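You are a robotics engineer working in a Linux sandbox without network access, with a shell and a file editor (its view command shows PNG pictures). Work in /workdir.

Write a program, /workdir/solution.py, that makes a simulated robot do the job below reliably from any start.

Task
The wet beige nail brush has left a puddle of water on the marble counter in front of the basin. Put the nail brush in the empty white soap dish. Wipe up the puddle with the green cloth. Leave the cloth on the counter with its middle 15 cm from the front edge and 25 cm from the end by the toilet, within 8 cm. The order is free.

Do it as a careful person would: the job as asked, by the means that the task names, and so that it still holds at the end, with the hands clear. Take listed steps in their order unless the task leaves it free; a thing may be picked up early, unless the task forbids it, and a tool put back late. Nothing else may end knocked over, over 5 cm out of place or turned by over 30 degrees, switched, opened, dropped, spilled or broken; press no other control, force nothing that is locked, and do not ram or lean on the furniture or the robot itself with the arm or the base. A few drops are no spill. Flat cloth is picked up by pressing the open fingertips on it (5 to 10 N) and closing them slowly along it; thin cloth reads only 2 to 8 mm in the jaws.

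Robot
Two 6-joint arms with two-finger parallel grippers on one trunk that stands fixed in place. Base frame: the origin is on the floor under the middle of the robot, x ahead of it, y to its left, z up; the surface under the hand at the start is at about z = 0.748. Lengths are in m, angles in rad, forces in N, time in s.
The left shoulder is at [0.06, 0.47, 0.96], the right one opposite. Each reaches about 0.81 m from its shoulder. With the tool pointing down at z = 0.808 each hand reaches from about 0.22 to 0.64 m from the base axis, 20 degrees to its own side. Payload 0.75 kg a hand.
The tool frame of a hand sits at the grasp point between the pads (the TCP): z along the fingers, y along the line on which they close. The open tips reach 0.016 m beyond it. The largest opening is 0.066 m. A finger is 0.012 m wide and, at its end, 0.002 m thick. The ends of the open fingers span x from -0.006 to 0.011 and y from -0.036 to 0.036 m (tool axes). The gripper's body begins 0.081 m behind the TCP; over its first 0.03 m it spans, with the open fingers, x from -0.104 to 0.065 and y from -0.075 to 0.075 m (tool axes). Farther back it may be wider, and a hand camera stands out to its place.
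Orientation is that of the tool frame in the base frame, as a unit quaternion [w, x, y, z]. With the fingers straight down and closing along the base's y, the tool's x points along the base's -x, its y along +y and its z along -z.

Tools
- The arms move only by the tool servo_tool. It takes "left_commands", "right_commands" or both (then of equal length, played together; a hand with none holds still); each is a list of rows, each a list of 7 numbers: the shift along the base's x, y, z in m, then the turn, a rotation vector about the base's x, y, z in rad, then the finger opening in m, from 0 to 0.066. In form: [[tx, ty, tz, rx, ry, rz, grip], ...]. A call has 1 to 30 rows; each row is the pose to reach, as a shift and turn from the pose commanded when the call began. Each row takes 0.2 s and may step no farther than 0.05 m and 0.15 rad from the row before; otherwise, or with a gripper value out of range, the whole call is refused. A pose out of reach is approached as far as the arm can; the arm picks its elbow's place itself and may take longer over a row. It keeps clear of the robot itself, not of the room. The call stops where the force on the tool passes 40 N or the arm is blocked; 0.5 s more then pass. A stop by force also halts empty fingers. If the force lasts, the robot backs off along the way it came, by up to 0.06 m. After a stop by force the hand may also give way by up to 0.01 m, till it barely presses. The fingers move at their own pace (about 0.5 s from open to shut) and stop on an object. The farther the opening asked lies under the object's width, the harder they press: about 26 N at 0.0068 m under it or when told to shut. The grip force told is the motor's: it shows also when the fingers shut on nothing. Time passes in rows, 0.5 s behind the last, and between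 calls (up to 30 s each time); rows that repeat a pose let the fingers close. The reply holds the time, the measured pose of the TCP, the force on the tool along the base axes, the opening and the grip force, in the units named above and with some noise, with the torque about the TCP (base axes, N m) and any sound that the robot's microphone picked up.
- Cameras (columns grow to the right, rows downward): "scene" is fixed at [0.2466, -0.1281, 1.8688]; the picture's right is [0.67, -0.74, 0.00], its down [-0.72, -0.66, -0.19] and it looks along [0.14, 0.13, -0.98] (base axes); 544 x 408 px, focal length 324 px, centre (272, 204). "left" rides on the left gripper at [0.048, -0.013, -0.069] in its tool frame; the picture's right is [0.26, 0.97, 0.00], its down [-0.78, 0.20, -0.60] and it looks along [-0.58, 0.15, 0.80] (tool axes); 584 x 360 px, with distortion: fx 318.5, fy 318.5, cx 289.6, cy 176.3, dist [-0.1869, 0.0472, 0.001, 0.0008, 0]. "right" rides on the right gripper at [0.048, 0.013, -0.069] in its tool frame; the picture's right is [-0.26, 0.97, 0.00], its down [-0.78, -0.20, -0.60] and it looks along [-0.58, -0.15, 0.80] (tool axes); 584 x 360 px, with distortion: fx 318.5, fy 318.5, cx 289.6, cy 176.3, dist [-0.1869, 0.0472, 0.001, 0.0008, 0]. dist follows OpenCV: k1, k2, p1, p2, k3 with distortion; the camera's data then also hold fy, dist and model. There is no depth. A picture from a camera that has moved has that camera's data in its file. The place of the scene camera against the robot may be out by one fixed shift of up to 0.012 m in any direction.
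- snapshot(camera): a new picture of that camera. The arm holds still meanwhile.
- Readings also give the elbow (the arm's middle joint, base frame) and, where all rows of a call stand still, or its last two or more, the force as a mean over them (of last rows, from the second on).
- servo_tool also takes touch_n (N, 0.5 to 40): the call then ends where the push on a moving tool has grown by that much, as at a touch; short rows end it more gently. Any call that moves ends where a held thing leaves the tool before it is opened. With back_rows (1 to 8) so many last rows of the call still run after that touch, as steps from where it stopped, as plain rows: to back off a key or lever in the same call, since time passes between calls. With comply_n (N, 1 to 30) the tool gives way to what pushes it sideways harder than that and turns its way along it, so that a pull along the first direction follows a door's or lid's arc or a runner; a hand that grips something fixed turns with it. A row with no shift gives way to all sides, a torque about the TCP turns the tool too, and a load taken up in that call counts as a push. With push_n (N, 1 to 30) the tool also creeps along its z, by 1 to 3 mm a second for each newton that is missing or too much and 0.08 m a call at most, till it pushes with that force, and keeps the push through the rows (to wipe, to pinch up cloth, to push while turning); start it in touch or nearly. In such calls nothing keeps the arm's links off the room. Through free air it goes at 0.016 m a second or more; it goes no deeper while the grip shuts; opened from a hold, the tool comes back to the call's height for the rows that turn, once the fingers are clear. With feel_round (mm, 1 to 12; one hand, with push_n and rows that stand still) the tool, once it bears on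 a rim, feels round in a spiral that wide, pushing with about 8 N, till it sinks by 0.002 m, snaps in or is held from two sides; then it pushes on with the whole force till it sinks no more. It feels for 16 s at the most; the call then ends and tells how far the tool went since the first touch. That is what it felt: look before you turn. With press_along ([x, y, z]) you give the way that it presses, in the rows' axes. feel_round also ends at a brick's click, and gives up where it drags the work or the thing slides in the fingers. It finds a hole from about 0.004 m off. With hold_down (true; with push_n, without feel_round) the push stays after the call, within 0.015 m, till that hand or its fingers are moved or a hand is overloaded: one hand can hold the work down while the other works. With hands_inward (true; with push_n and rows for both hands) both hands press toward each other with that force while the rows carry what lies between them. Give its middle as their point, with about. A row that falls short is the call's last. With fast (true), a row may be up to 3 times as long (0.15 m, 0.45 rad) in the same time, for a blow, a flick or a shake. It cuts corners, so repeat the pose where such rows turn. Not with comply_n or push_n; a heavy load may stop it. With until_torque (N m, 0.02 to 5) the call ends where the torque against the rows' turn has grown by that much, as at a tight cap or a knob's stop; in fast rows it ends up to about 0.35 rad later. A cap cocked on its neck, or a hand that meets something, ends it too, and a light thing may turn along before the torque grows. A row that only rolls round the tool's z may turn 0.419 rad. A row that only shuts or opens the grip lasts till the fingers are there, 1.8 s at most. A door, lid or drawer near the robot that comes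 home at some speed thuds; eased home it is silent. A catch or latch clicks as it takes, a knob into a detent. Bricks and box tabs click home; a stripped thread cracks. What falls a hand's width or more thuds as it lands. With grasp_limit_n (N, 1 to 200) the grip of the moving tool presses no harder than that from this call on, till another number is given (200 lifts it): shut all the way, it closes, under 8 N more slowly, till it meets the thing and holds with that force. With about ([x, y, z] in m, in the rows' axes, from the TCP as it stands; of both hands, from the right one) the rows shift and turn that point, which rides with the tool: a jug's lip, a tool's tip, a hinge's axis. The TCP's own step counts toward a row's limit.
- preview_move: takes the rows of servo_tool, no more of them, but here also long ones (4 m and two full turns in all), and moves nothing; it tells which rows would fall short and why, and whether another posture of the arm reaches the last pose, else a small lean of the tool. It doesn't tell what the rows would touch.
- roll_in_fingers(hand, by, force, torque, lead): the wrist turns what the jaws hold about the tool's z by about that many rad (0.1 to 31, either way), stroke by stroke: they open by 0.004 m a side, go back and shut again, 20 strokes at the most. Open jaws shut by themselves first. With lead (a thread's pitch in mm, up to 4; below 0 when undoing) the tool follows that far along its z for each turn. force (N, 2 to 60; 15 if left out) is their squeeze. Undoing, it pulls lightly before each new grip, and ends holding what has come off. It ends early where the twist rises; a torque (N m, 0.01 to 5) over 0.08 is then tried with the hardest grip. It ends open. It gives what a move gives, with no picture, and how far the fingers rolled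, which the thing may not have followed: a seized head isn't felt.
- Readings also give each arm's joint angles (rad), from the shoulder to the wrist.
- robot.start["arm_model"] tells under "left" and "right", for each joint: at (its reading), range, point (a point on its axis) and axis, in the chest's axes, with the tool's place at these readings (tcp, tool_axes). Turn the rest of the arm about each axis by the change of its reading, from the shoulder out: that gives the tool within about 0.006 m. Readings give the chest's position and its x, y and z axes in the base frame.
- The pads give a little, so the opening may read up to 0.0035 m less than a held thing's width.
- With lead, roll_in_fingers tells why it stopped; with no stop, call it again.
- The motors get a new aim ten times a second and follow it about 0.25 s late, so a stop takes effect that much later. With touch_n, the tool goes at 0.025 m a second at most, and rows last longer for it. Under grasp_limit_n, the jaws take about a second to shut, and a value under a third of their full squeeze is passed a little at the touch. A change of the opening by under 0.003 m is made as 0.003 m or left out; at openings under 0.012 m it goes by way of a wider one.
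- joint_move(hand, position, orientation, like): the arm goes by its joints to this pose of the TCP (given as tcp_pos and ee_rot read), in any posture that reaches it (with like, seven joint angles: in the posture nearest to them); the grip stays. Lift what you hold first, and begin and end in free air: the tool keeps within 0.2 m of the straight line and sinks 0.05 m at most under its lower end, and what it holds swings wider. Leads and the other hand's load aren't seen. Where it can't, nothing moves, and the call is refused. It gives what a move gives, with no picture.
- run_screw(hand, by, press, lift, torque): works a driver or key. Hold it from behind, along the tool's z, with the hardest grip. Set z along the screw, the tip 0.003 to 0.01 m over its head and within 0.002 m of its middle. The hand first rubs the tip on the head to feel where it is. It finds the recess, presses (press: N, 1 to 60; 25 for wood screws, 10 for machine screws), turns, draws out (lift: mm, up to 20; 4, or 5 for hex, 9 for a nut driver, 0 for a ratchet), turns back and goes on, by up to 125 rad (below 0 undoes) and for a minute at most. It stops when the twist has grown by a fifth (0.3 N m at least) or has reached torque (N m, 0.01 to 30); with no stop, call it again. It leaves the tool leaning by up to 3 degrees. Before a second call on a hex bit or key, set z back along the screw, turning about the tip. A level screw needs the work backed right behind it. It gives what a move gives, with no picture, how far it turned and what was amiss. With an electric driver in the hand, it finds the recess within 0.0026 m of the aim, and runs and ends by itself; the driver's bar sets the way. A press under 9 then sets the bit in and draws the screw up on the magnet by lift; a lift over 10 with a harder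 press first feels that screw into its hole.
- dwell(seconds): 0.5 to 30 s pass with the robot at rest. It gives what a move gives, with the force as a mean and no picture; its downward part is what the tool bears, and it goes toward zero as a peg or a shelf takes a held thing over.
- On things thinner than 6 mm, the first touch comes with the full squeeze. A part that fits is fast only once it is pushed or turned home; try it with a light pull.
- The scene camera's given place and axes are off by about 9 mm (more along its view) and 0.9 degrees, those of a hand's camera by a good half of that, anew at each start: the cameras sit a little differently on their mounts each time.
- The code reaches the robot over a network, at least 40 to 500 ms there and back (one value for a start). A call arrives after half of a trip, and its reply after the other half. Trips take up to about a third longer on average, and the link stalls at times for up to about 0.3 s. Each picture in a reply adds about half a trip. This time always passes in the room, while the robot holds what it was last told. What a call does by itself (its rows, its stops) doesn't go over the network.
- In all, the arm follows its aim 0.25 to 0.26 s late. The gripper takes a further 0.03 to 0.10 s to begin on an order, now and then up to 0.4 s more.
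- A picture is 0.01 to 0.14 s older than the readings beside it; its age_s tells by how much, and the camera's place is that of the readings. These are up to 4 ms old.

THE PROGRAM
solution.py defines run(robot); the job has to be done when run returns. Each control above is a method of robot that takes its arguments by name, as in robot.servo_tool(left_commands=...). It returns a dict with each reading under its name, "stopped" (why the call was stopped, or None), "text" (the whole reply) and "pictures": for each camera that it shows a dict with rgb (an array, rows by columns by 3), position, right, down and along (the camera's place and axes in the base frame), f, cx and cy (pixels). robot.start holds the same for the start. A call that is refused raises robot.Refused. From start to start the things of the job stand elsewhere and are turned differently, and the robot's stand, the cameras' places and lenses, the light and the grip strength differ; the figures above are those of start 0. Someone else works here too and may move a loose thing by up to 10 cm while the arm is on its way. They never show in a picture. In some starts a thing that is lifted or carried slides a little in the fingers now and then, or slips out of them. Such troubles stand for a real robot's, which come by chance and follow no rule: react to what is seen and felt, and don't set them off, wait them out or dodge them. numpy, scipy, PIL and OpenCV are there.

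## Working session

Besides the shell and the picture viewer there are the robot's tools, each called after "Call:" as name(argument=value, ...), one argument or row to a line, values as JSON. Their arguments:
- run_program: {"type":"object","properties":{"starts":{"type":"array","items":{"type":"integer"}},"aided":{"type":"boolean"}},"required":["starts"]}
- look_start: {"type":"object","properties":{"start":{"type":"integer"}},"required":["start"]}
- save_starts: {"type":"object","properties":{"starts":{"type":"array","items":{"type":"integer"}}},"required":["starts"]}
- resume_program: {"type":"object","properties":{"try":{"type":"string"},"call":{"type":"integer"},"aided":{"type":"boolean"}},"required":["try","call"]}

Start 0 reads:
time: 0.0
left_tcp_pos: [0.3745, 0.1851, 0.974]
left_ee_rot: [-0.004, 0.0, 1.0, 0.004]
left_ft_force: [-0.1, 0.0, -0.5]
left_torque: [0.0, -0.01, -0.01]
left_finger_gap: 0.066
left_grasp_force: 0.1
left_joint angles: [0.737, 0.255, 0.0, 1.522, 0.002, 1.377, 0.735]
left_elbow: [0.1592, 0.3801, 1.235]
right_tcp_pos: [0.3905, -0.1501, 0.9682]
right_ee_rot: [-0.004, 0.0, 1.0, -0.005]
right_ft_force: [0.2, -0.4, 0.4]
right_torque: [-0.01, 0.04, -0.06]
right_finger_gap: 0.066
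right_grasp_force: 0.0
right_joint angles: [0.77, 0.38, 0.0, 1.354, -0.002, 1.421, 0.77]
right_elbow: [0.1789, -0.354, 1.2172]
chest position: [-0.0, -0.0002, 0.9601]
chest axes: [[1.0, 0.0, 0.0], [0.0, 1.0, 0.0], [0.0, 0.0, 1.0]]
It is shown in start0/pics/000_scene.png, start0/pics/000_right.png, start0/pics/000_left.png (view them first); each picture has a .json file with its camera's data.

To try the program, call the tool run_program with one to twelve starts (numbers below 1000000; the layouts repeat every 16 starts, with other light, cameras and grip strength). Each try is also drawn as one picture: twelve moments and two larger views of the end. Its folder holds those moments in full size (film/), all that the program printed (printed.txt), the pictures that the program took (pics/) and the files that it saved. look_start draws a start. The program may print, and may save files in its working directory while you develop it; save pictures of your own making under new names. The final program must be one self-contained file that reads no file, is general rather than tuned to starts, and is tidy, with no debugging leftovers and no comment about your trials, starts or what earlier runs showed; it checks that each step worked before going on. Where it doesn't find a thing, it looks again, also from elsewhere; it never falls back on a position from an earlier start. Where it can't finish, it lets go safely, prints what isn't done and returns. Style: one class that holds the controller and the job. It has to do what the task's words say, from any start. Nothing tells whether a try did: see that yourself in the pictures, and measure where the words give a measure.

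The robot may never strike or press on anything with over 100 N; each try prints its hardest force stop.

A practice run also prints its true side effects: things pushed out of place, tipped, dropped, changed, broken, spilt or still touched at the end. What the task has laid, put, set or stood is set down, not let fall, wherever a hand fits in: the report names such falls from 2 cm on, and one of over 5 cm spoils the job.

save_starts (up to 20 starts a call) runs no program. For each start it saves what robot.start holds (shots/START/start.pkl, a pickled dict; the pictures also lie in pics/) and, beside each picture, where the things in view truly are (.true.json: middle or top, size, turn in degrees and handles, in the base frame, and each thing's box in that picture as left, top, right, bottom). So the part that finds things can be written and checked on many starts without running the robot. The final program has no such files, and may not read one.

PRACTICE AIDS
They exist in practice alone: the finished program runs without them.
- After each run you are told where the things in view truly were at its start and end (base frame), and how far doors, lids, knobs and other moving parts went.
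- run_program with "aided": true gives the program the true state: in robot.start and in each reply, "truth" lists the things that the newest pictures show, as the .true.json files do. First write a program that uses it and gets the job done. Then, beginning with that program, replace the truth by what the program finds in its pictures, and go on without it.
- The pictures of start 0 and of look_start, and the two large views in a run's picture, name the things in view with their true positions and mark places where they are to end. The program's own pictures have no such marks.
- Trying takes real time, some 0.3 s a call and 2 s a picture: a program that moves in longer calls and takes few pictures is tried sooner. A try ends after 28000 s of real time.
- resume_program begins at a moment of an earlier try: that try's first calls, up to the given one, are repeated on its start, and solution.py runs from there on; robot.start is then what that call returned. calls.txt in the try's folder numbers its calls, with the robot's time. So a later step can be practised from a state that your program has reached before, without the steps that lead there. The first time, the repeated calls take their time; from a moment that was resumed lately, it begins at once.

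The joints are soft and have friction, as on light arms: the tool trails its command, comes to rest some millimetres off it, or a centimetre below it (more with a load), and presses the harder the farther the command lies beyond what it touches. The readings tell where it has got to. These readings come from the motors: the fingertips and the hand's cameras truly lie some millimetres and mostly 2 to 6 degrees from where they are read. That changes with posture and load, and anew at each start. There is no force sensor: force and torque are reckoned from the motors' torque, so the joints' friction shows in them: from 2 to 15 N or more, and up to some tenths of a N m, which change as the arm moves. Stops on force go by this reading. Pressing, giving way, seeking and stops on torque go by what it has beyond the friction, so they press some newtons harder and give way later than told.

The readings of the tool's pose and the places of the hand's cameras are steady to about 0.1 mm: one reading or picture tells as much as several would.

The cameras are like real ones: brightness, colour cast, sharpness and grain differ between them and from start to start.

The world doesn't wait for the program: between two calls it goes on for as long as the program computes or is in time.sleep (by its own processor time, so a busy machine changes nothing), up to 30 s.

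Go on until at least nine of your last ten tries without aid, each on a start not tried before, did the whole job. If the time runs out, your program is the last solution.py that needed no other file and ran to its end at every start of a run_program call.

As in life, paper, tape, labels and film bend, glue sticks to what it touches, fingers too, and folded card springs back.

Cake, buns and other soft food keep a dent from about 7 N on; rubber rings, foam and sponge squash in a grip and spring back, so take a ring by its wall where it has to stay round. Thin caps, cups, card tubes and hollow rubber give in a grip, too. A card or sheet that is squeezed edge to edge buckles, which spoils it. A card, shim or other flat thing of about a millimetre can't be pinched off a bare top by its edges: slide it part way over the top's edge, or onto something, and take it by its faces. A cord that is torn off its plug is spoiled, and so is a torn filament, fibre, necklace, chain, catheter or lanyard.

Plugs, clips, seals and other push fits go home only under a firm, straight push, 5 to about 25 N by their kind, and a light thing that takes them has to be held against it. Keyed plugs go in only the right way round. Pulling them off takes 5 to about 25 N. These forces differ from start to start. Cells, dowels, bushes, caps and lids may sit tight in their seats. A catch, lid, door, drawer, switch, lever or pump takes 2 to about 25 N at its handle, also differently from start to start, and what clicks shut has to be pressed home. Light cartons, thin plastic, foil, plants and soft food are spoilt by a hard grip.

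```bash
cd /workdir; ls -laR . | head -50; cat start0/pics/*.json; nproc; free -g; python3 -c "import cv2, numpy, scipy; print(cv2.__version__, numpy.__version__, scipy.__version__)"
```

```text
.:
total 16
drwxr-xr-x  4 agent agent 4096 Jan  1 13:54 .
drwxr-xr-x 22 root  root  4096 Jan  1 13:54 ..
drwxr-xr-x  2 agent agent 4096 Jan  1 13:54 pics
drwxr-xr-x  3 agent agent 4096 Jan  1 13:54 start0

./pics:
total 8
drwxr-xr-x 2 agent agent 4096 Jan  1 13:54 .
drwxr-xr-x 4 agent agent 4096 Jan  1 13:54 ..

./start0:
total 12
drwxr-xr-x 3 agent agent 4096 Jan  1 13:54 .
drwxr-xr-x 4 agent agent 4096 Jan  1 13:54 ..
drwxr-xr-x 2 agent agent 4096 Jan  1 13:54 pics

./start0/pics:
total 900
drwxr-xr-x 2 agent agent   4096 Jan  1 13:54 .
drwxr-xr-x 3 agent agent   4096 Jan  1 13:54 ..
-rw-r--r-- 1 agent agent    271 Jan  1  1970 000_left.json
-rw-r--r-- 1 agent agent 302784 Jan  1  1970 000_left.png
-rw-r--r-- 1 agent agent    277 Jan  1  1970 000_right.json
-rw-r--r-- 1 agent agent 235034 Jan  1  1970 000_right.png
-rw-r--r-- 1 agent agent    197 Jan  1  1970 000_scene.json
-rw-r--r-- 1 agent agent 359275 Jan  1  1970 000_scene.png
{"position": [0.3278, 0.1719, 1.0441], "right": [-0.2553, 0.9668, 0.0087], "down": [0.781, 0.2008, 0.5913], "along": [0.57, 0.1578, -0.8064], "f": 318.5, "cx": 289.6, "cy": 176.3, "fy": 318.5, "dist": [-0.1869, 0.0472, 0.001, 0.0008, 0], "model": "radial", "age_s": 0.03}{"position": [0.3437, -0.137, 1.0377], "right": [0.2552, 0.9668, -0.0126], "down": [0.7798, -0.1981, 0.5939], "along": [0.5717, -0.1615, -0.8045], "f": 318.5, "cx": 289.6, "cy": 176.3, "fy": 318.5, "dist": [-0.1869, 0.0472, 0.001, 0.0008, 0], "model": "radial", "age_s": 0.032}{"position": [0.2466, -0.1281, 1.8688], "right": [0.6746, -0.7382, 0.0], "down": [-0.7248, -0.6624, -0.1896],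 "along": [0.14, 0.1279, -0.9819], "f": 323.5, "cx": 272.0, "cy": 204.0, "age_s": 0.068}2
               total        used        free      shared  buff/cache   available
Mem:               3           0           3           0           0           3
Swap:              0           0           0
4.12.0 2.3.5 1.16.1
```

View /workdir/start0/pics/000_scene.png

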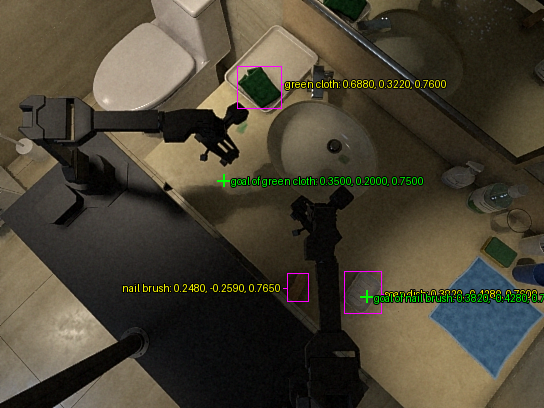

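View /workdir/start0/pics/000_right.png

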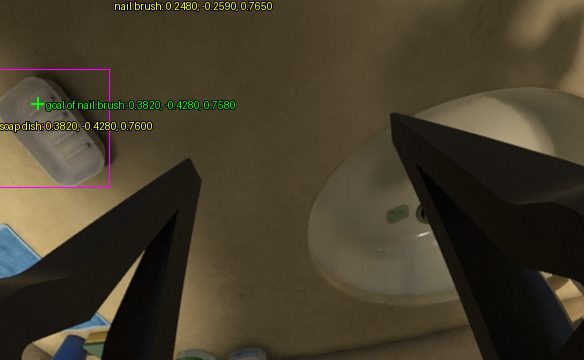

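View /workdir/start0/pics/000_left.png

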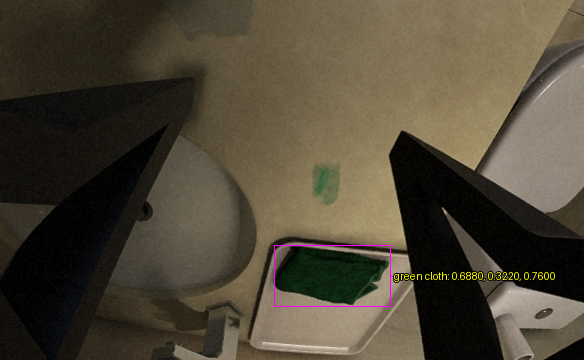

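Call:
save_starts(
  starts=[0,1,2,3,4,5,6,7,8,9,10,11,12,13,14,15],
)

```text
shots/0: start.pkl, pics/000_scene.true.json, pics/000_right.true.json, pics/000_left.true.json
shots/1: start.pkl, pics/000_scene.true.json, pics/000_right.true.json, pics/000_left.true.json
shots/2: start.pkl, pics/000_scene.true.json, pics/000_right.true.json, pics/000_left.true.json
shots/3: start.pkl, pics/000_scene.true.json, pics/000_right.true.json, pics/000_left.true.json
shots/4: start.pkl, pics/000_scene.true.json, pics/000_right.true.json, pics/000_left.true.json
shots/5: start.pkl, pics/000_scene.true.json, pics/000_right.true.json, pics/000_left.true.json
shots/6: start.pkl, pics/000_scene.true.json, pics/000_right.true.json, pics/000_left.true.json
shots/7: start.pkl, pics/000_scene.true.json, pics/000_right.true.json, pics/000_left.true.json
shots/8: start.pkl, pics/000_scene.true.json, pics/000_right.true.json, pics/000_left.true.json
shots/9: start.pkl, pics/000_scene.true.json, pics/000_right.true.json, pics/000_left.true.json
shots/10: start.pkl, pics/000_scene.true.json, pics/000_right.true.json, pics/000_left.true.json
shots/11: start.pkl, pics/000_scene.true.json, pics/000_right.true.json, pics/000_left.true.json
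shots/12: start.pkl, pics/000_scene.true.json, pics/000_right.true.json, pics/000_left.true.json
shots/13: start.pkl, pics/000_scene.true.json, pics/000_right.true.json, pics/000_left.true.json
shots/14: start.pkl, pics/000_scene.true.json, pics/000_right.true.json, pics/000_left.true.json
shots/15: start.pkl, pics/000_scene.true.json, pics/000_right.true.json, pics/000_left.true.json
```

```bash
cd /workdir; ls -R shots/0; cat shots/0/pics/*.true.json; python3 -c "
import pickle
s=pickle.load(open('shots/0/start.pkl','rb'))
for k,v in s.items():
    if k=='pictures':
        for c,p in v.items(): print(c,{a:(b if a!='rgb' else b.shape) for a,b in p.items()})
    else: print(k,v)
"
```

```text
shots/0:
pics
start.pkl

shots/0/pics:
000_left.json
000_left.png
000_left.true.json
000_right.json
000_right.png
000_right.true.json
000_scene.json
000_scene.png
000_scene.true.json
{"time_s": 0.0, "things": [{"name": "nail brush", "centre": [0.248, -0.259, 0.765], "size": [0.095, 0.036, 0.034], "yaw": -167.0, "tilt": 0, "foot_top_z": [0.748, 0.782]}, {"name": "soap dish", "top": [0.382, -0.428, 0.758], "size": [0.091, 0.056], "yaw": -174.0}, {"name": "green cloth", "centre": [0.688, 0.322, 0.76], "corners": [[0.758, 0.387, 0.752], [0.648, 0.403, 0.754], [0.635, 0.265, 0.761], [0.723, 0.248, 0.757]], "top_z": 0.777, "own_corners": [[0.697, 0.41, 0.752], [0.746, 0.367, 0.754], [0.712, 0.417, 0.752], [0.668, 0.351, 0.757]], "lies_open": 0.21, "box": [274, 245, 390, 306]}, {"name": "counter front strip", "top": [0.335, -0.25, 0.748], "size": [1.36, 0.26], "yaw": -90.0}, {"name": "soap dish", "centre": [0.382, -0.428, 0.76], "size": [0.125, 0.09, 0.024], "yaw": -174.0, "tilt": 0, "foot_top_z": [0.748, 0.772]}]}{"time_s": 0.0, "things": [{"name": "nail brush", "centre": [0.248, -0.259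, 0.765], "size": [0.095, 0.036, 0.034], "yaw": -167.0, "tilt": 0, "foot_top_z": [0.748, 0.782], "box": [114, -23, 146, -13]}, {"name": "soap dish", "top": [0.382, -0.428, 0.758], "size": [0.091, 0.056], "yaw": -174.0}, {"name": "green cloth", "centre": [0.688, 0.322, 0.76], "corners": [[0.758, 0.387, 0.752], [0.648, 0.403, 0.754], [0.635, 0.265, 0.761], [0.723, 0.248, 0.757]], "top_z": 0.777, "own_corners": [[0.697, 0.41, 0.752], [0.746, 0.367, 0.754], [0.712, 0.417, 0.752], [0.668, 0.351, 0.757]], "lies_open": 0.21}, {"name": "counter front strip", "top": [0.335, -0.25, 0.748], "size": [1.36, 0.26], "yaw": -90.0}, {"name": "soap dish", "centre": [0.382, -0.428, 0.76], "size": [0.125, 0.09, 0.024], "yaw": -174.0, "tilt": 0, "foot_top_z": [0.748, 0.772], "box": [-5, 69, 109, 187]}]}{"time_s": 0.0, "things": [{"name": "nail brush", "centre": [0.248, -0.259, 0.765], "size": [0.095, 0.036, 0.034], "yaw": -167.0, "tilt": 0, "foot_top_z": [0.748, 0.782], "box": [287, 273, 308, 301]}, {"name": "soap dish", "top": [0.382, -0.428, 0.758], "size": [0.091, 0.056], "yaw": -174.0}, {"name": "green cloth", "centre": [0.688, 0.322, 0.76], "corners": [[0.758, 0.387, 0.752], [0.648, 0.403, 0.754], [0.635, 0.265, 0.761], [0.723, 0.248, 0.757]], "top_z": 0.777, "own_corners": [[0.697, 0.41, 0.752], [0.746, 0.367, 0.754], [0.712, 0.417, 0.752], [0.668, 0.351, 0.757]], "lies_open": 0.21, "box": [237, 66, 281, 108]}, {"name": "counter front strip", "top": [0.335, -0.25, 0.748], "size": [1.36, 0.26], "yaw": -90.0}, {"name": "soap dish", "centre": [0.382, -0.428, 0.76], "size": [0.125, 0.09, 0.024], "yaw": -174.0, "tilt": 0, "foot_top_z": [0.748, 0.772], "box": [344, 271, 381, 313]}]}stopped None
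text time: 0.0
left_tcp_pos: [0.3745, 0.1851, 0.974]
left_ee_rot: [-0.004, 0.0, 1.0, 0.004]
left_ft_force: [-0.1, 0.0, -0.5]
left_torque: [0.0, -0.01, -0.01]
left_finger_gap: 0.066
left_grasp_force: 0.1
left_joint angles: [0.737, 0.255, 0.0, 1.522, 0.002, 1.377, 0.735]
left_elbow: [0.1592, 0.3801, 1.235]
right_tcp_pos: [0.3905, -0.1501, 0.9682]
right_ee_rot: [-0.004, 0.0, 1.0, -0.005]
right_ft_force: [0.2, -0.4, 0.4]
right_torque: [-0.01, 0.04, -0.06]
right_finger_gap: 0.066
right_grasp_force: 0.0
right_joint angles: [0.77, 0.38, 0.0, 1.354, -0.002, 1.421, 0.77]
right_elbow: [0.1789, -0.354, 1.2172]
chest position: [-0.0, -0.0002, 0.9601]
chest axes: [[1.0, 0.0, 0.0], [0.0, 1.0, 0.0], [0.0, 0.0, 1.0]]
time 0.0
left_tcp_pos [0.3745, 0.1851, 0.974]
left_ee_rot [-0.004, 0.0, 1.0, 0.004]
left_ft_force [-0.1, 0.0, -0.5]
left_torque [0.0, -0.01, -0.01]
left_finger_gap 0.066
left_grasp_force 0.1
left_joint angles [0.737, 0.255, 0.0, 1.522, 0.002, 1.377, 0.735]
left_elbow [0.1592, 0.3801, 1.235]
right_tcp_pos [0.3905, -0.1501, 0.9682]
right_ee_rot [-0.004, 0.0, 1.0, -0.005]
right_ft_force [0.2, -0.4, 0.4]
right_torque [-0.01, 0.04, -0.06]
right_finger_gap 0.066
right_grasp_force 0.0
right_joint angles [0.77, 0.38, 0.0, 1.354, -0.002, 1.421, 0.77]
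right_elbow [0.1789, -0.354, 1.2172]
chest position [-0.0, -0.0002, 0.9601]
chest axes [[1.0, 0.0, 0.0], [0.0, 1.0, 0.0], [0.0, 0.0, 1.0]]
scene {'position': array([ 0.2466, -0.1281,  1.8688]), 'right': array([ 0.6746, -0.7382,  0.    ]), 'down': array([-0.7248, -0.6624, -0.1896]), 'along': array([ 0.14  ,  0.1279, -0.9819]), 'f': 323.5, 'cx': 272.0, 'cy': 204.0, 'age_s': 0.068, 'rgb': (408, 544, 3)}
right {'position': array([ 0.3437, -0.137 ,  1.0377]), 'right': array([ 0.2552,  0.9668, -0.0126]), 'down': array([ 0.7798, -0.1981,  0.5939]), 'along': array([ 0.5717, -0.1615, -0.8045]), 'f': 318.5, 'cx': 289.6, 'cy': 176.3, 'fy': 318.5, 'dist': array([-0.1869,  0.0472,  0.001 ,  0.0008,  0.    ]), 'model': 'radial', 'age_s': 0.032, 'rgb': (360, 584, 3)}
left {'position': array([0.3278, 0.1719, 1.0441]), 'right': array([-0.2553,  0.9668,  0.0087]), 'down': array([0.781 , 0.2008, 0.5913]), 'along': array([ 0.57  ,  0.1578, -0.8064]), 'f': 318.5, 'cx': 289.6, 'cy': 176.3, 'fy': 318.5, 'dist': array([-0.1869,  0.0472,  0.001 ,  0.0008,  0.    ]), 'model': 'radial', 'age_s': 0.03, 'rgb': (360, 584, 3)}
arm_model {'left': {'at': [0.73583, 0.25517, 0.0, 1.52193, 0.00105, 1.37689, 0.73409], 'range': [[-3.05433, 3.05433], [-1.81514, 1.22173], [0.0, 0.0], [0.03491, 3.10669], [-3.05433, 3.05433], [-1.8326, 2.19911], [-3.05433, 3.05433]], 'point': [[0.06, 0.47, -0.048], [0.06, 0.47, 0.0], [0.06, 0.47, 0.0], [0.1589, 0.3805, 0.2752], [0.304, 0.2491, 0.2343], [0.3765, 0.1834, 0.2138], [0.3755, 0.1842, 0.109]], 'axis': [[0.0, 0.0, -1.0], [0.6712, 0.7413, 0.0], [0.0, 0.0, 0.0], [0.6712, 0.7413, 0.0], [-0.7256, 0.6569, 0.2049], [0.671, 0.7414, -0.0011], [0.0101, -0.0076, 0.9999]], 'slides': [False, False, False, False, False, False, False], 'tcp': [0.3746, 0.1849, 0.014], 'tool_axes': [[-1.0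, 0.0007, 0.0093], [0.0008, 1.0, 0.0076], [-0.0093, 0.0076, -0.9999]]}, 'right': {'at': [0.77039, 0.37978, 0.0, 1.3542, -0.00192, 1.42087, 0.76934], 'range': [[-3.05433, 3.05433], [-1.81514, 1.22173], [0.0, 0.0], [0.03491, 3.10669], [-3.05433, 3.05433], [-1.8326, 2.19911], [-3.05433, 3.05433]], 'point': [[0.06, -0.47, -0.048], [0.06, -0.47, 0.0], [0.06, -0.47, 0.0], [0.1795, -0.354, 0.2566], [0.3211, -0.2166, 0.2241], [0.3919, -0.1479, 0.2079], [0.3911, -0.149, 0.1031]], 'axis': [[0.0, 0.0, 1.0], [-0.6964, 0.7176, 0.0], [0.0, 0.0, 0.0], [-0.6964, 0.7176, 0.0], [0.7081, 0.6872, -0.1623], [-0.6967, 0.7174, -0.002], [-0.008, -0.0105, -0.9999]], 'slides': [False, False, False, False, False, False, False], 'tcp': [0.3904, -0.15, 0.0081], 'tool_axes': [[-1.0, -0.0005, 0.0072], [-0.0006, 0.9999, -0.0105], [-0.0072, -0.0105, -0.9999]]}}
```

```bash
cd /workdir; mkdir -p tmp; cat > tmp/mont.py <<'E'
import cv2, numpy as np, json, sys
def gam(im,g=0.6): return (255*(im/255.)**g).astype(np.uint8)
for b in range(4):
    ims=[]
    for s in range(4*b,4*b+4):
        im=cv2.imread(f'shots/{s}/pics/000_scene.png'); im=gam(im,0.7)
        im=cv2.resize(im,None,fx=1.5,fy=1.5,interpolation=cv2.INTER_CUBIC)
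        cv2.putText(im,str(s),(5,25),0,1,(0,255,255),2)
        ims.append(im)
    cv2.imwrite(f'tmp/scene{b}.png',np.vstack([np.hstack(ims[:2]),np.hstack(ims[2:])]))
for s in range(16):
    t=json.load(open(f'shots/{s}/pics/000_scene.true.json'))['things']
    c=json.load(open(f'shots/{s}/pics/000_scene.json'))
    print(s,c)
    for x in t: print('   ',{k:v for k,v in x.items() if k not in('box','own_corners','tilt')})
E
python3 tmp/mont.py
```

```text
0 {'position': [0.2466, -0.1281, 1.8688], 'right': [0.6746, -0.7382, 0.0], 'down': [-0.7248, -0.6624, -0.1896], 'along': [0.14, 0.1279, -0.9819], 'f': 323.5, 'cx': 272.0, 'cy': 204.0, 'age_s': 0.068}
    {'name': 'nail brush', 'centre': [0.248, -0.259, 0.765], 'size': [0.095, 0.036, 0.034], 'yaw': -167.0, 'foot_top_z': [0.748, 0.782]}
    {'name': 'soap dish', 'top': [0.382, -0.428, 0.758], 'size': [0.091, 0.056], 'yaw': -174.0}
    {'name': 'green cloth', 'centre': [0.688, 0.322, 0.76], 'corners': [[0.758, 0.387, 0.752], [0.648, 0.403, 0.754], [0.635, 0.265, 0.761], [0.723, 0.248, 0.757]], 'top_z': 0.777, 'lies_open': 0.21}
    {'name': 'counter front strip', 'top': [0.335, -0.25, 0.748], 'size': [1.36, 0.26], 'yaw': -90.0}
    {'name': 'soap dish', 'centre': [0.382, -0.428, 0.76], 'size': [0.125, 0.09, 0.024], 'yaw': -174.0, 'foot_top_z': [0.748, 0.772]}
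1 {'position': [0.6816, -0.2476, 1.7968], 'right': [0.7146, 0.6995, 0.0], 'down': [0.6513, -0.6654, -0.3648], 'along': [-0.2552, 0.2607, -0.9311], 'f': 397.6, 'cx': 272.0, 'cy': 204.0, 'age_s': 0.096}
    {'name': 'nail brush', 'centre': [0.346, -0.138, 0.765], 'size': [0.095, 0.036, 0.034], 'yaw': -53.0, 'foot_top_z': [0.748, 0.782]}
    {'name': 'soap dish', 'top': [0.473, -0.387, 0.758], 'size': [0.091, 0.056], 'yaw': -145.0}
    {'name': 'green cloth', 'centre': [0.688, 0.372, 0.76], 'corners': [[0.758, 0.437, 0.752], [0.648, 0.453, 0.754], [0.635, 0.315, 0.761], [0.723, 0.298, 0.757]], 'top_z': 0.777, 'lies_open': 0.21}
    {'name': 'counter front strip', 'top': [0.335, -0.2, 0.748], 'size': [1.36, 0.26], 'yaw': -90.0}
2 {'position': [0.5479, 0.2682, 1.7546], 'right': [-0.4014, 0.9159, 0.0], 'down': [0.89, 0.3901, -0.2363], 'along': [-0.2164, -0.0948, -0.9717], 'f': 381.5, 'cx': 272.0, 'cy': 204.0, 'age_s': 0.101}
    {'name': 'nail brush', 'centre': [0.341, 0.023, 0.765], 'size': [0.095, 0.036, 0.034], 'yaw': 164.0, 'foot_top_z': [0.748, 0.782]}
    {'name': 'soap dish', 'top': [0.385, -0.219, 0.758], 'size': [0.091, 0.056], 'yaw': 85.0}
    {'name': 'green cloth', 'centre': [0.638, 0.372, 0.76], 'corners': [[0.708, 0.437, 0.752], [0.598, 0.453, 0.754], [0.585, 0.315, 0.761], [0.673, 0.298, 0.757]], 'top_z': 0.777, 'lies_open': 0.21}
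    {'name': 'counter front strip', 'top': [0.285, -0.2, 0.748], 'size': [1.36, 0.26], 'yaw': -90.0}
    {'name': 'soap dish', 'centre': [0.385, -0.219, 0.76], 'size': [0.125, 0.09, 0.024], 'yaw': 85.0, 'foot_top_z': [0.748, 0.772]}
    {'name': 'white tray', 'centre': [0.73, 0.4, 0.756], 'size': [0.228, 0.314, 0.017], 'yaw': -88.0, 'foot_top_z': [0.748, 0.765]}
3 {'position': [0.6241, 0.0082, 1.7817], 'right': [0.3311, 0.9436, 0.0], 'down': [0.8912, -0.3127, -0.3285], 'along': [-0.31, 0.1088, -0.9445], 'f': 426.2, 'cx': 272.0, 'cy': 204.0, 'age_s': 0.035}
    {'name': 'nail brush', 'centre': [0.364, 0.041, 0.765], 'size': [0.095, 0.036, 0.034], 'yaw': -26.0, 'foot_top_z': [0.748, 0.782]}
    {'name': 'soap dish', 'top': [0.394, -0.239, 0.758], 'size': [0.091, 0.056], 'yaw': -96.0}
    {'name': 'green cloth', 'centre': [0.688, 0.372, 0.76], 'corners': [[0.758, 0.437, 0.752], [0.648, 0.453, 0.754], [0.635, 0.315, 0.761], [0.723, 0.298, 0.757]], 'top_z': 0.777, 'lies_open': 0.21}
    {'name': 'counter front strip', 'top': [0.335, -0.2, 0.748], 'size': [1.36, 0.26], 'yaw': -90.0}
    {'name': 'soap dish', 'centre': [0.394, -0.239, 0.76], 'size': [0.125, 0.09, 0.024], 'yaw': -96.0, 'foot_top_z': [0.748, 0.772]}
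4 {'position': [0.5067, 0.2252, 1.7853], 'right': [-0.4666, 0.8845, 0.0], 'down': [0.8578, 0.4525, -0.2438], 'along': [-0.2156, -0.1137, -0.9698], 'f': 310.6, 'cx': 272.0, 'cy': 204.0, 'age_s': 0.113}
    {'name': 'nail brush', 'centre': [0.34, -0.067, 0.765], 'size': [0.095, 0.036, 0.034], 'yaw': 111.0, 'foot_top_z': [0.748, 0.782]}
    {'name': 'soap dish', 'top': [0.391, -0.265, 0.758], 'size': [0.091, 0.056], 'yaw': 115.0}
    {'name': 'green cloth', 'centre': [0.638, 0.372, 0.76], 'corners': [[0.708, 0.437, 0.752], [0.598, 0.453, 0.754], [0.585, 0.315, 0.761], [0.673, 0.298, 0.757]], 'top_z': 0.777, 'lies_open': 0.21}
    {'name': 'counter front strip', 'top': [0.285, -0.2, 0.748], 'size': [1.36, 0.26], 'yaw': -90.0}
    {'name': 'soap dish', 'centre': [0.391, -0.265, 0.76], 'size': [0.125, 0.09, 0.024], 'yaw': 115.0, 'foot_top_z': [0.748, 0.772]}
    {'name': 'white tray', 'centre': [0.73, 0.4, 0.756], 'size': [0.228, 0.314, 0.017], 'yaw': -88.0, 'foot_top_z': [0.748, 0.765]}
    {'name': 'tap lever', 'centre': [0.798, 0.197, 0.844], 'handles': [[0.779, 0.168, 0.864]], 'moves': 'turns', 'axis': [-0.63, 0.78, 0.0], 'pivot': [0.802, 0.214, 0.836], 'now': -0.0, 'shut_open': [0.0, 40.0]}
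5 {'position': [0.0666, -0.0734, 1.7649], 'right': [0.2907, -0.9568, 0.0], 'down': [-0.8795, -0.2672, -0.3938], 'along': [0.3768, 0.1145, -0.9192], 'f': 433.6, 'cx': 272.0, 'cy': 204.0, 'age_s': 0.126}
    {'name': 'nail brush', 'centre': [0.344, -0.006, 0.765], 'size': [0.095, 0.036, 0.034], 'yaw': -170.0, 'foot_top_z': [0.748, 0.782]}
    {'name': 'soap dish', 'top': [0.408, -0.257, 0.758], 'size': [0.091, 0.056], 'yaw': -155.0}
    {'name': 'green cloth', 'centre': [0.638, 0.372, 0.76], 'corners': [[0.708, 0.437, 0.752], [0.598, 0.453, 0.754], [0.585, 0.315, 0.761], [0.673, 0.298, 0.757]], 'top_z': 0.777, 'lies_open': 0.21}
    {'name': 'counter front strip', 'top': [0.285, -0.2, 0.748], 'size': [1.36, 0.26], 'yaw': -90.0}
    {'name': 'soap dish', 'centre': [0.408, -0.257, 0.76], 'size': [0.125, 0.09, 0.024], 'yaw': -155.0, 'foot_top_z': [0.748, 0.772]}
6 {'position': [0.3625, -0.0551, 1.8075], 'right': [0.999, -0.0451, 0.0], 'down': [-0.0449, -0.9939, -0.1003], 'along': [0.0045, 0.1002, -0.995], 'f': 359.5, 'cx': 272.0, 'cy': 204.0, 'age_s': 0.066}
    {'name': 'nail brush', 'centre': [0.268, 0.01, 0.765], 'size': [0.095, 0.036, 0.034], 'yaw': 42.0, 'foot_top_z': [0.748, 0.782]}
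    {'name': 'soap dish', 'top': [0.42, -0.214, 0.758], 'size': [0.091, 0.056], 'yaw': -43.0}
    {'name': 'green cloth', 'centre': [0.638, 0.372, 0.76], 'corners': [[0.708, 0.437, 0.752], [0.598, 0.453, 0.754], [0.585, 0.315, 0.761], [0.673, 0.298, 0.757]], 'top_z': 0.777, 'lies_open': 0.21}
    {'name': 'counter front strip', 'top': [0.285, -0.2, 0.748], 'size': [1.36, 0.26], 'yaw': -90.0}
    {'name': 'soap dish', 'centre': [0.42, -0.214, 0.76], 'size': [0.125, 0.09, 0.024], 'yaw': -43.0, 'foot_top_z': [0.748, 0.772]}
7 {'position': [0.2944, -0.2227, 2.156], 'right': [0.9995, -0.0308, 0.0], 'down': [-0.0299, -0.9706, -0.2389], 'along': [0.0074, 0.2388, -0.971], 'f': 499.2, 'cx': 272.0, 'cy': 204.0, 'age_s': 0.085}
    {'name': 'nail brush', 'centre': [0.374, -0.097, 0.765], 'size': [0.095, 0.036, 0.034], 'yaw': -129.0, 'foot_top_z': [0.748, 0.782]}
    {'name': 'soap dish', 'top': [0.376, -0.289, 0.758], 'size': [0.091, 0.056], 'yaw': 80.0}
    {'name': 'green cloth', 'centre': [0.638, 0.372, 0.76], 'corners': [[0.708, 0.437, 0.752], [0.598, 0.453, 0.754], [0.585, 0.315, 0.761], [0.673, 0.298, 0.757]], 'top_z': 0.777, 'lies_open': 0.21}
    {'name': 'counter front strip', 'top': [0.285, -0.2, 0.748], 'size': [1.36, 0.26], 'yaw': -90.0}
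    {'name': 'soap dish', 'centre': [0.376, -0.289, 0.76], 'size': [0.125, 0.09, 0.024], 'yaw': 80.0, 'foot_top_z': [0.748, 0.772]}
    {'name': 'white tray', 'centre': [0.73, 0.4, 0.756], 'size': [0.228, 0.314, 0.017], 'yaw': -88.0, 'foot_top_z': [0.748, 0.765]}
    {'name': 'tap lever', 'centre': [0.798, 0.197, 0.844], 'handles': [[0.779, 0.168, 0.864]], 'moves': 'turns', 'axis': [-0.63, 0.78, 0.0], 'pivot': [0.802, 0.214, 0.836], 'now': -0.0, 'shut_open': [0.0, 40.0]}
    {'name': 'tap temperature dial', 'centre': [0.817, 0.196, 0.836], 'handles': [[0.818, 0.195, 0.836]], 'moves': 'turns', 'axis': [-0.63, 0.78, 0.0], 'pivot': [0.813, 0.201, 0.836], 'now': 0.0, 'shut_open': [0.0, 90.0]}
8 {'position': [0.652, -0.1491, 1.7496], 'right': [0.6951, 0.7189, 0.0], 'down': [0.669, -0.6468, -0.3661], 'along': [-0.2632, 0.2544, -0.9306], 'f': 419.7, 'cx': 272.0, 'cy': 204.0, 'age_s': 0.027}
    {'name': 'nail brush', 'centre': [0.444, -0.028, 0.765], 'size': [0.095, 0.036, 0.034], 'yaw': 93.0, 'foot_top_z': [0.748, 0.782]}
    {'name': 'soap dish', 'top': [0.43, -0.23, 0.758], 'size': [0.091, 0.056], 'yaw': 64.0}
    {'name': 'green cloth', 'centre': [0.688, 0.372, 0.76], 'corners': [[0.758, 0.437, 0.752], [0.648, 0.453, 0.754], [0.635, 0.315, 0.761], [0.723, 0.298, 0.757]], 'top_z': 0.777, 'lies_open': 0.21}
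    {'name': 'counter front strip', 'top': [0.335, -0.2, 0.748], 'size': [1.36, 0.26], 'yaw': -90.0}
    {'name': 'soap dish', 'centre': [0.43, -0.23, 0.76], 'size': [0.125, 0.09, 0.024], 'yaw': 64.0, 'foot_top_z': [0.748, 0.772]}
    {'name': 'white tray', 'centre': [0.78, 0.4, 0.756], 'size': [0.228, 0.314, 0.017], 'yaw': -88.0, 'foot_top_z': [0.748, 0.765]}
9 {'position': [0.4573, -0.4797, 2.1277], 'right': [0.9977, 0.0683, 0.0], 'down': [0.0642, -0.9376, -0.3416], 'along': [-0.0233, 0.3408, -0.9398], 'f': 539.1, 'cx': 272.0, 'cy': 204.0, 'age_s': 0.02}
    {'name': 'nail brush', 'centre': [0.237, -0.372, 0.765], 'size': [0.095, 0.036, 0.034], 'yaw': 135.0, 'foot_top_z': [0.748, 0.782]}
    {'name': 'soap dish', 'top': [0.438, -0.354, 0.758], 'size': [0.091, 0.056], 'yaw': -119.0}
    {'name': 'green cloth', 'centre': [0.688, 0.322, 0.76], 'corners': [[0.758, 0.387, 0.752], [0.648, 0.403, 0.754], [0.635, 0.265, 0.761], [0.723, 0.248, 0.757]], 'top_z': 0.777, 'lies_open': 0.21}
    {'name': 'counter front strip', 'top': [0.335, -0.25, 0.748], 'size': [1.36, 0.26], 'yaw': -90.0}
    {'name': 'soap dish', 'centre': [0.438, -0.354, 0.76], 'size': [0.125, 0.09, 0.024], 'yaw': -119.0, 'foot_top_z': [0.748, 0.772]}
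10 {'position': [0.4928, -0.1913, 1.9929], 'right': [0.9697, 0.2444, 0.0], 'down': [0.2392, -0.949, -0.2055], 'along': [-0.0502, 0.1993, -0.9787], 'f': 479.6, 'cx': 272.0, 'cy': 204.0, 'age_s': 0.06}
    {'name': 'nail brush', 'centre': [0.441, -0.163, 0.765], 'size': [0.095, 0.036, 0.034], 'yaw': 159.0, 'foot_top_z': [0.748, 0.782]}
    {'name': 'soap dish', 'top': [0.447, -0.309, 0.758], 'size': [0.091, 0.056], 'yaw': 157.0}
    {'name': 'green cloth', 'centre': [0.688, 0.422, 0.76], 'corners': [[0.758, 0.487, 0.752], [0.648, 0.503, 0.754], [0.635, 0.365, 0.761], [0.723, 0.348, 0.757]], 'top_z': 0.777, 'lies_open': 0.21}
    {'name': 'counter front strip', 'top': [0.335, -0.15, 0.748], 'size': [1.36, 0.26], 'yaw': -90.0}
    {'name': 'blue cloth', 'centre': [0.609, -0.684, 0.749], 'corners': [[0.743, -0.831, 0.749], [0.751, -0.548, 0.749], [0.469, -0.545, 0.749], [0.462, -0.829, 0.749]], 'top_z': 0.752, 'lies_open': 1.0}
    {'name': 'plastic cup', 'centre': [0.797, -0.693, 0.798], 'size': [0.074, 0.072, 0.1], 'yaw': -90.0, 'foot_top_z': [0.748, 0.848]}
    {'name': 'sponge', 'centre': [0.798, -0.587, 0.764], 'corners': [[0.83, -0.63, 0.751], [0.825, -0.541, 0.751], [0.766, -0.544, 0.751], [0.77, -0.633, 0.777]], 'top_z': 0.78}
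    {'name': 'spray bottle', 'centre': [0.865, -0.785, 0.883], 'size': [0.111, 0.058, 0.27], 'yaw': -30.0, 'foot_top_z': [0.748, 1.018]}
    {'name': 'toothbrush', 'centre': [0.875, -0.636, 0.846], 'size': [0.19, 0.015, 0.017], 'yaw': 134.0, 'foot_top_z': [0.751, 0.941], 'handles': [[0.876, -0.64, 0.808]]}
    {'name': 'soap dish', 'centre': [0.447, -0.309, 0.76], 'size': [0.125, 0.09, 0.024], 'yaw': 157.0, 'foot_top_z': [0.748, 0.772]}
    {'name': 'tap lever', 'centre': [0.848, 0.247, 0.844], 'handles': [[0.829, 0.218, 0.864]], 'moves': 'turns', 'axis': [-0.63, 0.78, 0.0], 'pivot': [0.852, 0.264, 0.836], 'now': -0.0, 'shut_open': [0.0, 40.0]}
11 {'position': [-0.06, -0.0193, 2.0753], 'right': [0.2758, -0.9612, 0.0], 'down': [-0.9056, -0.2598, -0.3351], 'along': [0.3221, 0.0924, -0.9422], 'f': 504.8, 'cx': 272.0, 'cy': 204.0, 'age_s': 0.05}
    {'name': 'nail brush', 'centre': [0.295, 0.073, 0.765], 'size': [0.095, 0.036, 0.034], 'yaw': 163.0, 'foot_top_z': [0.748, 0.782]}
    {'name': 'soap dish', 'top': [0.249, -0.108, 0.758], 'size': [0.091, 0.056], 'yaw': 6.0}
    {'name': 'green cloth', 'centre': [0.638, 0.372, 0.76], 'corners': [[0.708, 0.437, 0.752], [0.598, 0.453, 0.754], [0.585, 0.315, 0.761], [0.673, 0.298, 0.757]], 'top_z': 0.777, 'lies_open': 0.21}
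    {'name': 'counter front strip', 'top': [0.285, -0.2, 0.748], 'size': [1.36, 0.26], 'yaw': -90.0}
    {'name': 'soap dish', 'centre': [0.249, -0.108, 0.76], 'size': [0.125, 0.09, 0.024], 'yaw': 6.0, 'foot_top_z': [0.748, 0.772]}
    {'name': 'white tray', 'centre': [0.73, 0.4, 0.756], 'size': [0.228, 0.314, 0.017], 'yaw': -88.0, 'foot_top_z': [0.748, 0.765]}
12 {'position': [0.6394, -0.2925, 1.8291], 'right': [0.7218, 0.6922, 0.0], 'down': [0.6428, -0.6703, -0.3709], 'along': [-0.2567, 0.2677, -0.9287], 'f': 388.6, 'cx': 272.0, 'cy': 204.0, 'age_s': 0.12}
    {'name': 'nail brush', 'centre': [0.357, -0.268, 0.765], 'size': [0.095, 0.036, 0.034], 'yaw': 58.0, 'foot_top_z': [0.748, 0.782]}
    {'name': 'soap dish', 'top': [0.355, -0.465, 0.758], 'size': [0.091, 0.056], 'yaw': -141.0}
    {'name': 'green cloth', 'centre': [0.688, 0.372, 0.76], 'corners': [[0.758, 0.437, 0.752], [0.648, 0.453, 0.754], [0.635, 0.315, 0.761], [0.723, 0.298, 0.757]], 'top_z': 0.777, 'lies_open': 0.21}
    {'name': 'counter front strip', 'top': [0.335, -0.2, 0.748], 'size': [1.36, 0.26], 'yaw': -90.0}
    {'name': 'soap dish', 'centre': [0.355, -0.465, 0.76], 'size': [0.125, 0.09, 0.024], 'yaw': -141.0, 'foot_top_z': [0.748, 0.772]}
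13 {'position': [-0.056, 0.151, 2.1837], 'right': [-0.4126, -0.9109, 0.0], 'down': [-0.8822, 0.3995, -0.2493], 'along': [0.2271, -0.1029, -0.9684], 'f': 541.0, 'cx': 272.0, 'cy': 204.0, 'age_s': 0.044}
    {'name': 'nail brush', 'centre': [0.236, -0.161, 0.765], 'size': [0.095, 0.036, 0.034], 'yaw': -51.0, 'foot_top_z': [0.748, 0.782]}
    {'name': 'soap dish', 'top': [0.276, -0.432, 0.758], 'size': [0.091, 0.056], 'yaw': -145.0}
    {'name': 'green cloth', 'centre': [0.638, 0.372, 0.76], 'corners': [[0.708, 0.437, 0.752], [0.598, 0.453, 0.754], [0.585, 0.315, 0.761], [0.673, 0.298, 0.757]], 'top_z': 0.777, 'lies_open': 0.21}
    {'name': 'counter front strip', 'top': [0.285, -0.2, 0.748], 'size': [1.36, 0.26], 'yaw': -90.0}
    {'name': 'tap lever', 'centre': [0.798, 0.197, 0.844], 'handles': [[0.779, 0.168, 0.864]], 'moves': 'turns', 'axis': [-0.63, 0.78, 0.0], 'pivot': [0.802, 0.214, 0.836], 'now': -0.0, 'shut_open': [0.0, 40.0]}
    {'name': 'soap dish', 'centre': [0.276, -0.432, 0.76], 'size': [0.125, 0.09, 0.024], 'yaw': -145.0, 'foot_top_z': [0.748, 0.772]}
    {'name': 'tap temperature dial', 'centre': [0.817, 0.196, 0.836], 'handles': [[0.818, 0.195, 0.836]], 'moves': 'turns', 'axis': [-0.63, 0.78, 0.0], 'pivot': [0.813, 0.201, 0.836], 'now': 0.0, 'shut_open': [0.0, 90.0]}
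    {'name': 'white tray', 'centre': [0.73, 0.4, 0.756], 'size': [0.228, 0.314, 0.017], 'yaw': -88.0, 'foot_top_z': [0.748, 0.765]}
14 {'position': [0.4196, 0.0597, 1.8052], 'right': [0.0, -0.9991, -0.0423], 'down': [-1.0, -0.0002, 0.0046], 'along': [-0.0046, 0.0423, -0.9991], 'f': 389.3, 'cx': 272.0, 'cy': 204.0, 'age_s': 0.031}
    {'name': 'nail brush', 'centre': [0.346, 0.073, 0.765], 'size': [0.095, 0.036, 0.034], 'yaw': -129.0, 'foot_top_z': [0.748, 0.782]}
    {'name': 'soap dish', 'top': [0.424, -0.157, 0.758], 'size': [0.091, 0.056], 'yaw': -155.0}
    {'name': 'green cloth', 'centre': [0.638, 0.422, 0.76], 'corners': [[0.708, 0.487, 0.752], [0.598, 0.503, 0.754], [0.585, 0.365, 0.761], [0.673, 0.348, 0.757]], 'top_z': 0.777, 'lies_open': 0.21}
    {'name': 'counter front strip', 'top': [0.285, -0.15, 0.748], 'size': [1.36, 0.26], 'yaw': -90.0}
    {'name': 'soap dish', 'centre': [0.424, -0.157, 0.76], 'size': [0.125, 0.09, 0.024], 'yaw': -155.0, 'foot_top_z': [0.748, 0.772]}
    {'name': 'white tray', 'centre': [0.73, 0.45, 0.756], 'size': [0.228, 0.314, 0.017], 'yaw': -88.0, 'foot_top_z': [0.748, 0.765]}
15 {'position': [0.7678, 0.1476, 2.0764], 'right': [-0.215, 0.9766, 0.0], 'down': [0.9244, 0.2035, -0.3225], 'along': [-0.3149, -0.0693, -0.9466], 'f': 560.5, 'cx': 272.0, 'cy': 204.0, 'age_s': 0.038}
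    {'name': 'nail brush', 'centre': [0.33, -0.093, 0.765], 'size': [0.095, 0.036, 0.034], 'yaw': 13.0, 'foot_top_z': [0.748, 0.782]}
    {'name': 'soap dish', 'top': [0.369, -0.226, 0.758], 'size': [0.091, 0.056], 'yaw': 22.0}
    {'name': 'green cloth', 'centre': [0.638, 0.372, 0.76], 'corners': [[0.708, 0.437, 0.752], [0.598, 0.453, 0.754], [0.585, 0.315, 0.761], [0.673, 0.298, 0.757]], 'top_z': 0.777, 'lies_open': 0.21}
    {'name': 'counter front strip', 'top': [0.285, -0.2, 0.748], 'size': [1.36, 0.26], 'yaw': -90.0}
    {'name': 'white tray', 'centre': [0.73, 0.4, 0.756], 'size': [0.228, 0.314, 0.017], 'yaw': -88.0, 'foot_top_z': [0.748, 0.765]}
    {'name': 'soap dish', 'centre': [0.369, -0.226, 0.76], 'size': [0.125, 0.09, 0.024], 'yaw': 22.0, 'foot_top_z': [0.748, 0.772]}
    {'name': 'tap lever', 'centre': [0.798, 0.197, 0.844], 'handles': [[0.779, 0.168, 0.864]], 'moves': 'turns', 'axis': [-0.63, 0.78, 0.0], 'pivot': [0.802, 0.214, 0.836], 'now': -0.0, 'shut_open': [0.0, 40.0]}
```

View /workdir/tmp/scene0.png

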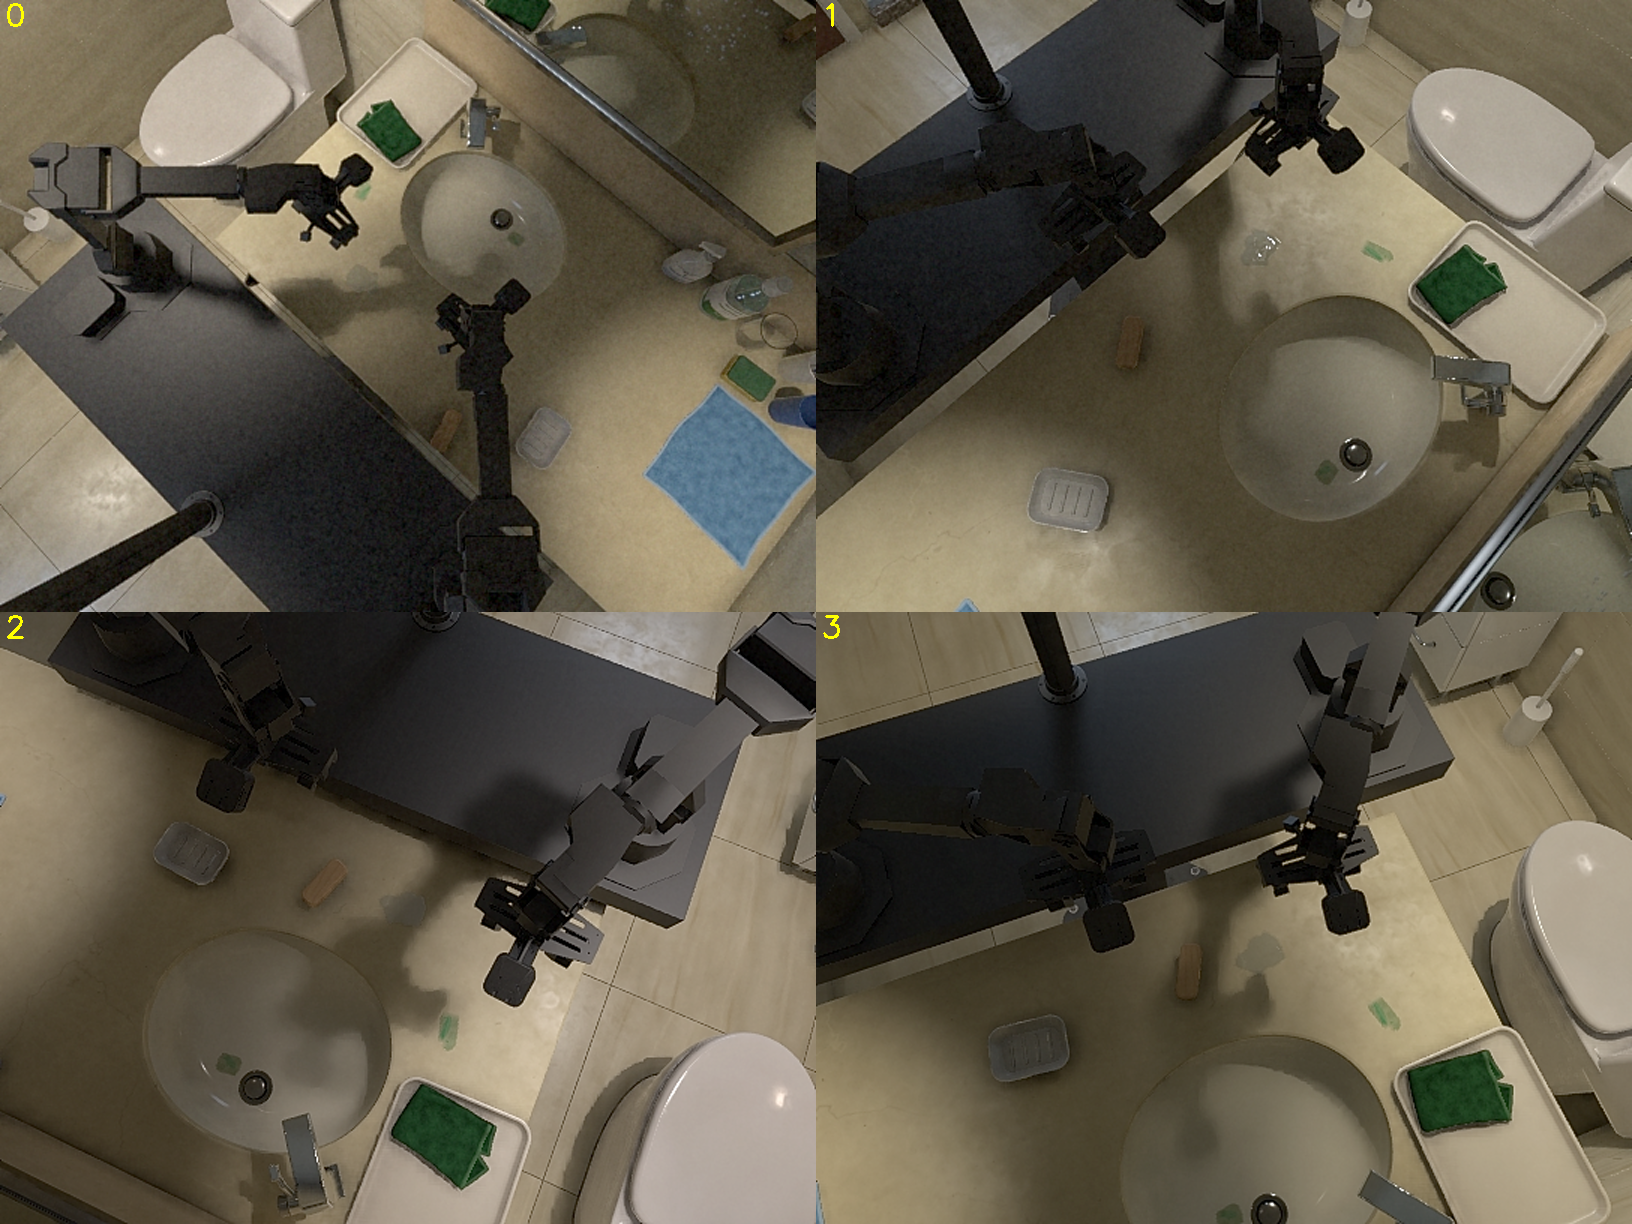

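```bash
cd /workdir; cat > tmp/lib.py <<'E'
import cv2, numpy as np, json, pickle
def gam(im,g=0.6): return (255*(im/255.)**g).astype(np.uint8)
def project(p,P):
    d=P-np.asarray(p['position'])
    z=d@np.asarray(p['along']); x=d@np.asarray(p['right'])/z; y=d@np.asarray(p['down'])/z
    ok=z>0.01
    if 'dist' in p:
        k1,k2,p1,p2,k3=p['dist']; r2=x*x+y*y
        ok&=r2<2.2
        g=1+k1*r2+k2*r2**2+k3*r2**3
        x,y=x*g+2*p1*x*y+p2*(r2+2*x*x), y*g+p1*(r2+2*y*y)+2*p2*x*y
    u=p['cx']+p['f']*x; v=p['cy']+p.get('fy',p['f'])*y
    return np.where(ok,u,-10),np.where(ok,v,-10)
def top(p,z=0.748,xr=(0.1,0.9),yr=(-0.65,0.6),res=0.002):
    xs=np.arange(xr[1],xr[0],-res); ys=np.arange(yr[1],yr[0],-res)
    X,Y=np.meshgrid(xs,ys,indexing='ij')
    u,v=project(p,np.stack([X,Y,np.full_like(X,z)],-1))
    return cv2.remap(p['rgb'],u.astype(np.float32),v.astype(np.float32),cv2.INTER_CUBIC)
def load(s): return pickle.load(open(f'/workdir/shots/{s}/start.pkl','rb'))
def truth(s): return json.load(open(f'/workdir/shots/{s}/pics/000_scene.true.json'))['things']
def loadpic(path):
    p=json.load(open(path.replace('.png','.json')))
    p={k:(np.array(v) if isinstance(v,list) else v) for k,v in p.items()}
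    p['rgb']=cv2.imread(path)[:,:,::-1].copy()
    return p
def save(n,im): cv2.imwrite(n,np.ascontiguousarray(im[:,:,::-1]) if im.ndim==3 else im)
def grid(ims,n):
    ims=list(ims)
    while len(ims)%n: ims.append(np.zeros_like(ims[0]))
    return np.vstack([np.hstack(ims[i:i+n]) for i in range(0,len(ims),n)])
def label(im,t):
    im=np.ascontiguousarray(im); cv2.putText(im,str(t),(5,20),0,0.6,(255,255,0),2); return im
E
cat > tmp/m2.py <<'E'
from lib import *
for b in range(2):
    save(f'/workdir/tmp/top{b}.png',grid([label(gam(top(load(s)['pictures']['scene']),0.7),s) for s in range(8*b,8*b+8)],3))
E
cd tmp; python3 m2.py
```

```text
(no output)
```

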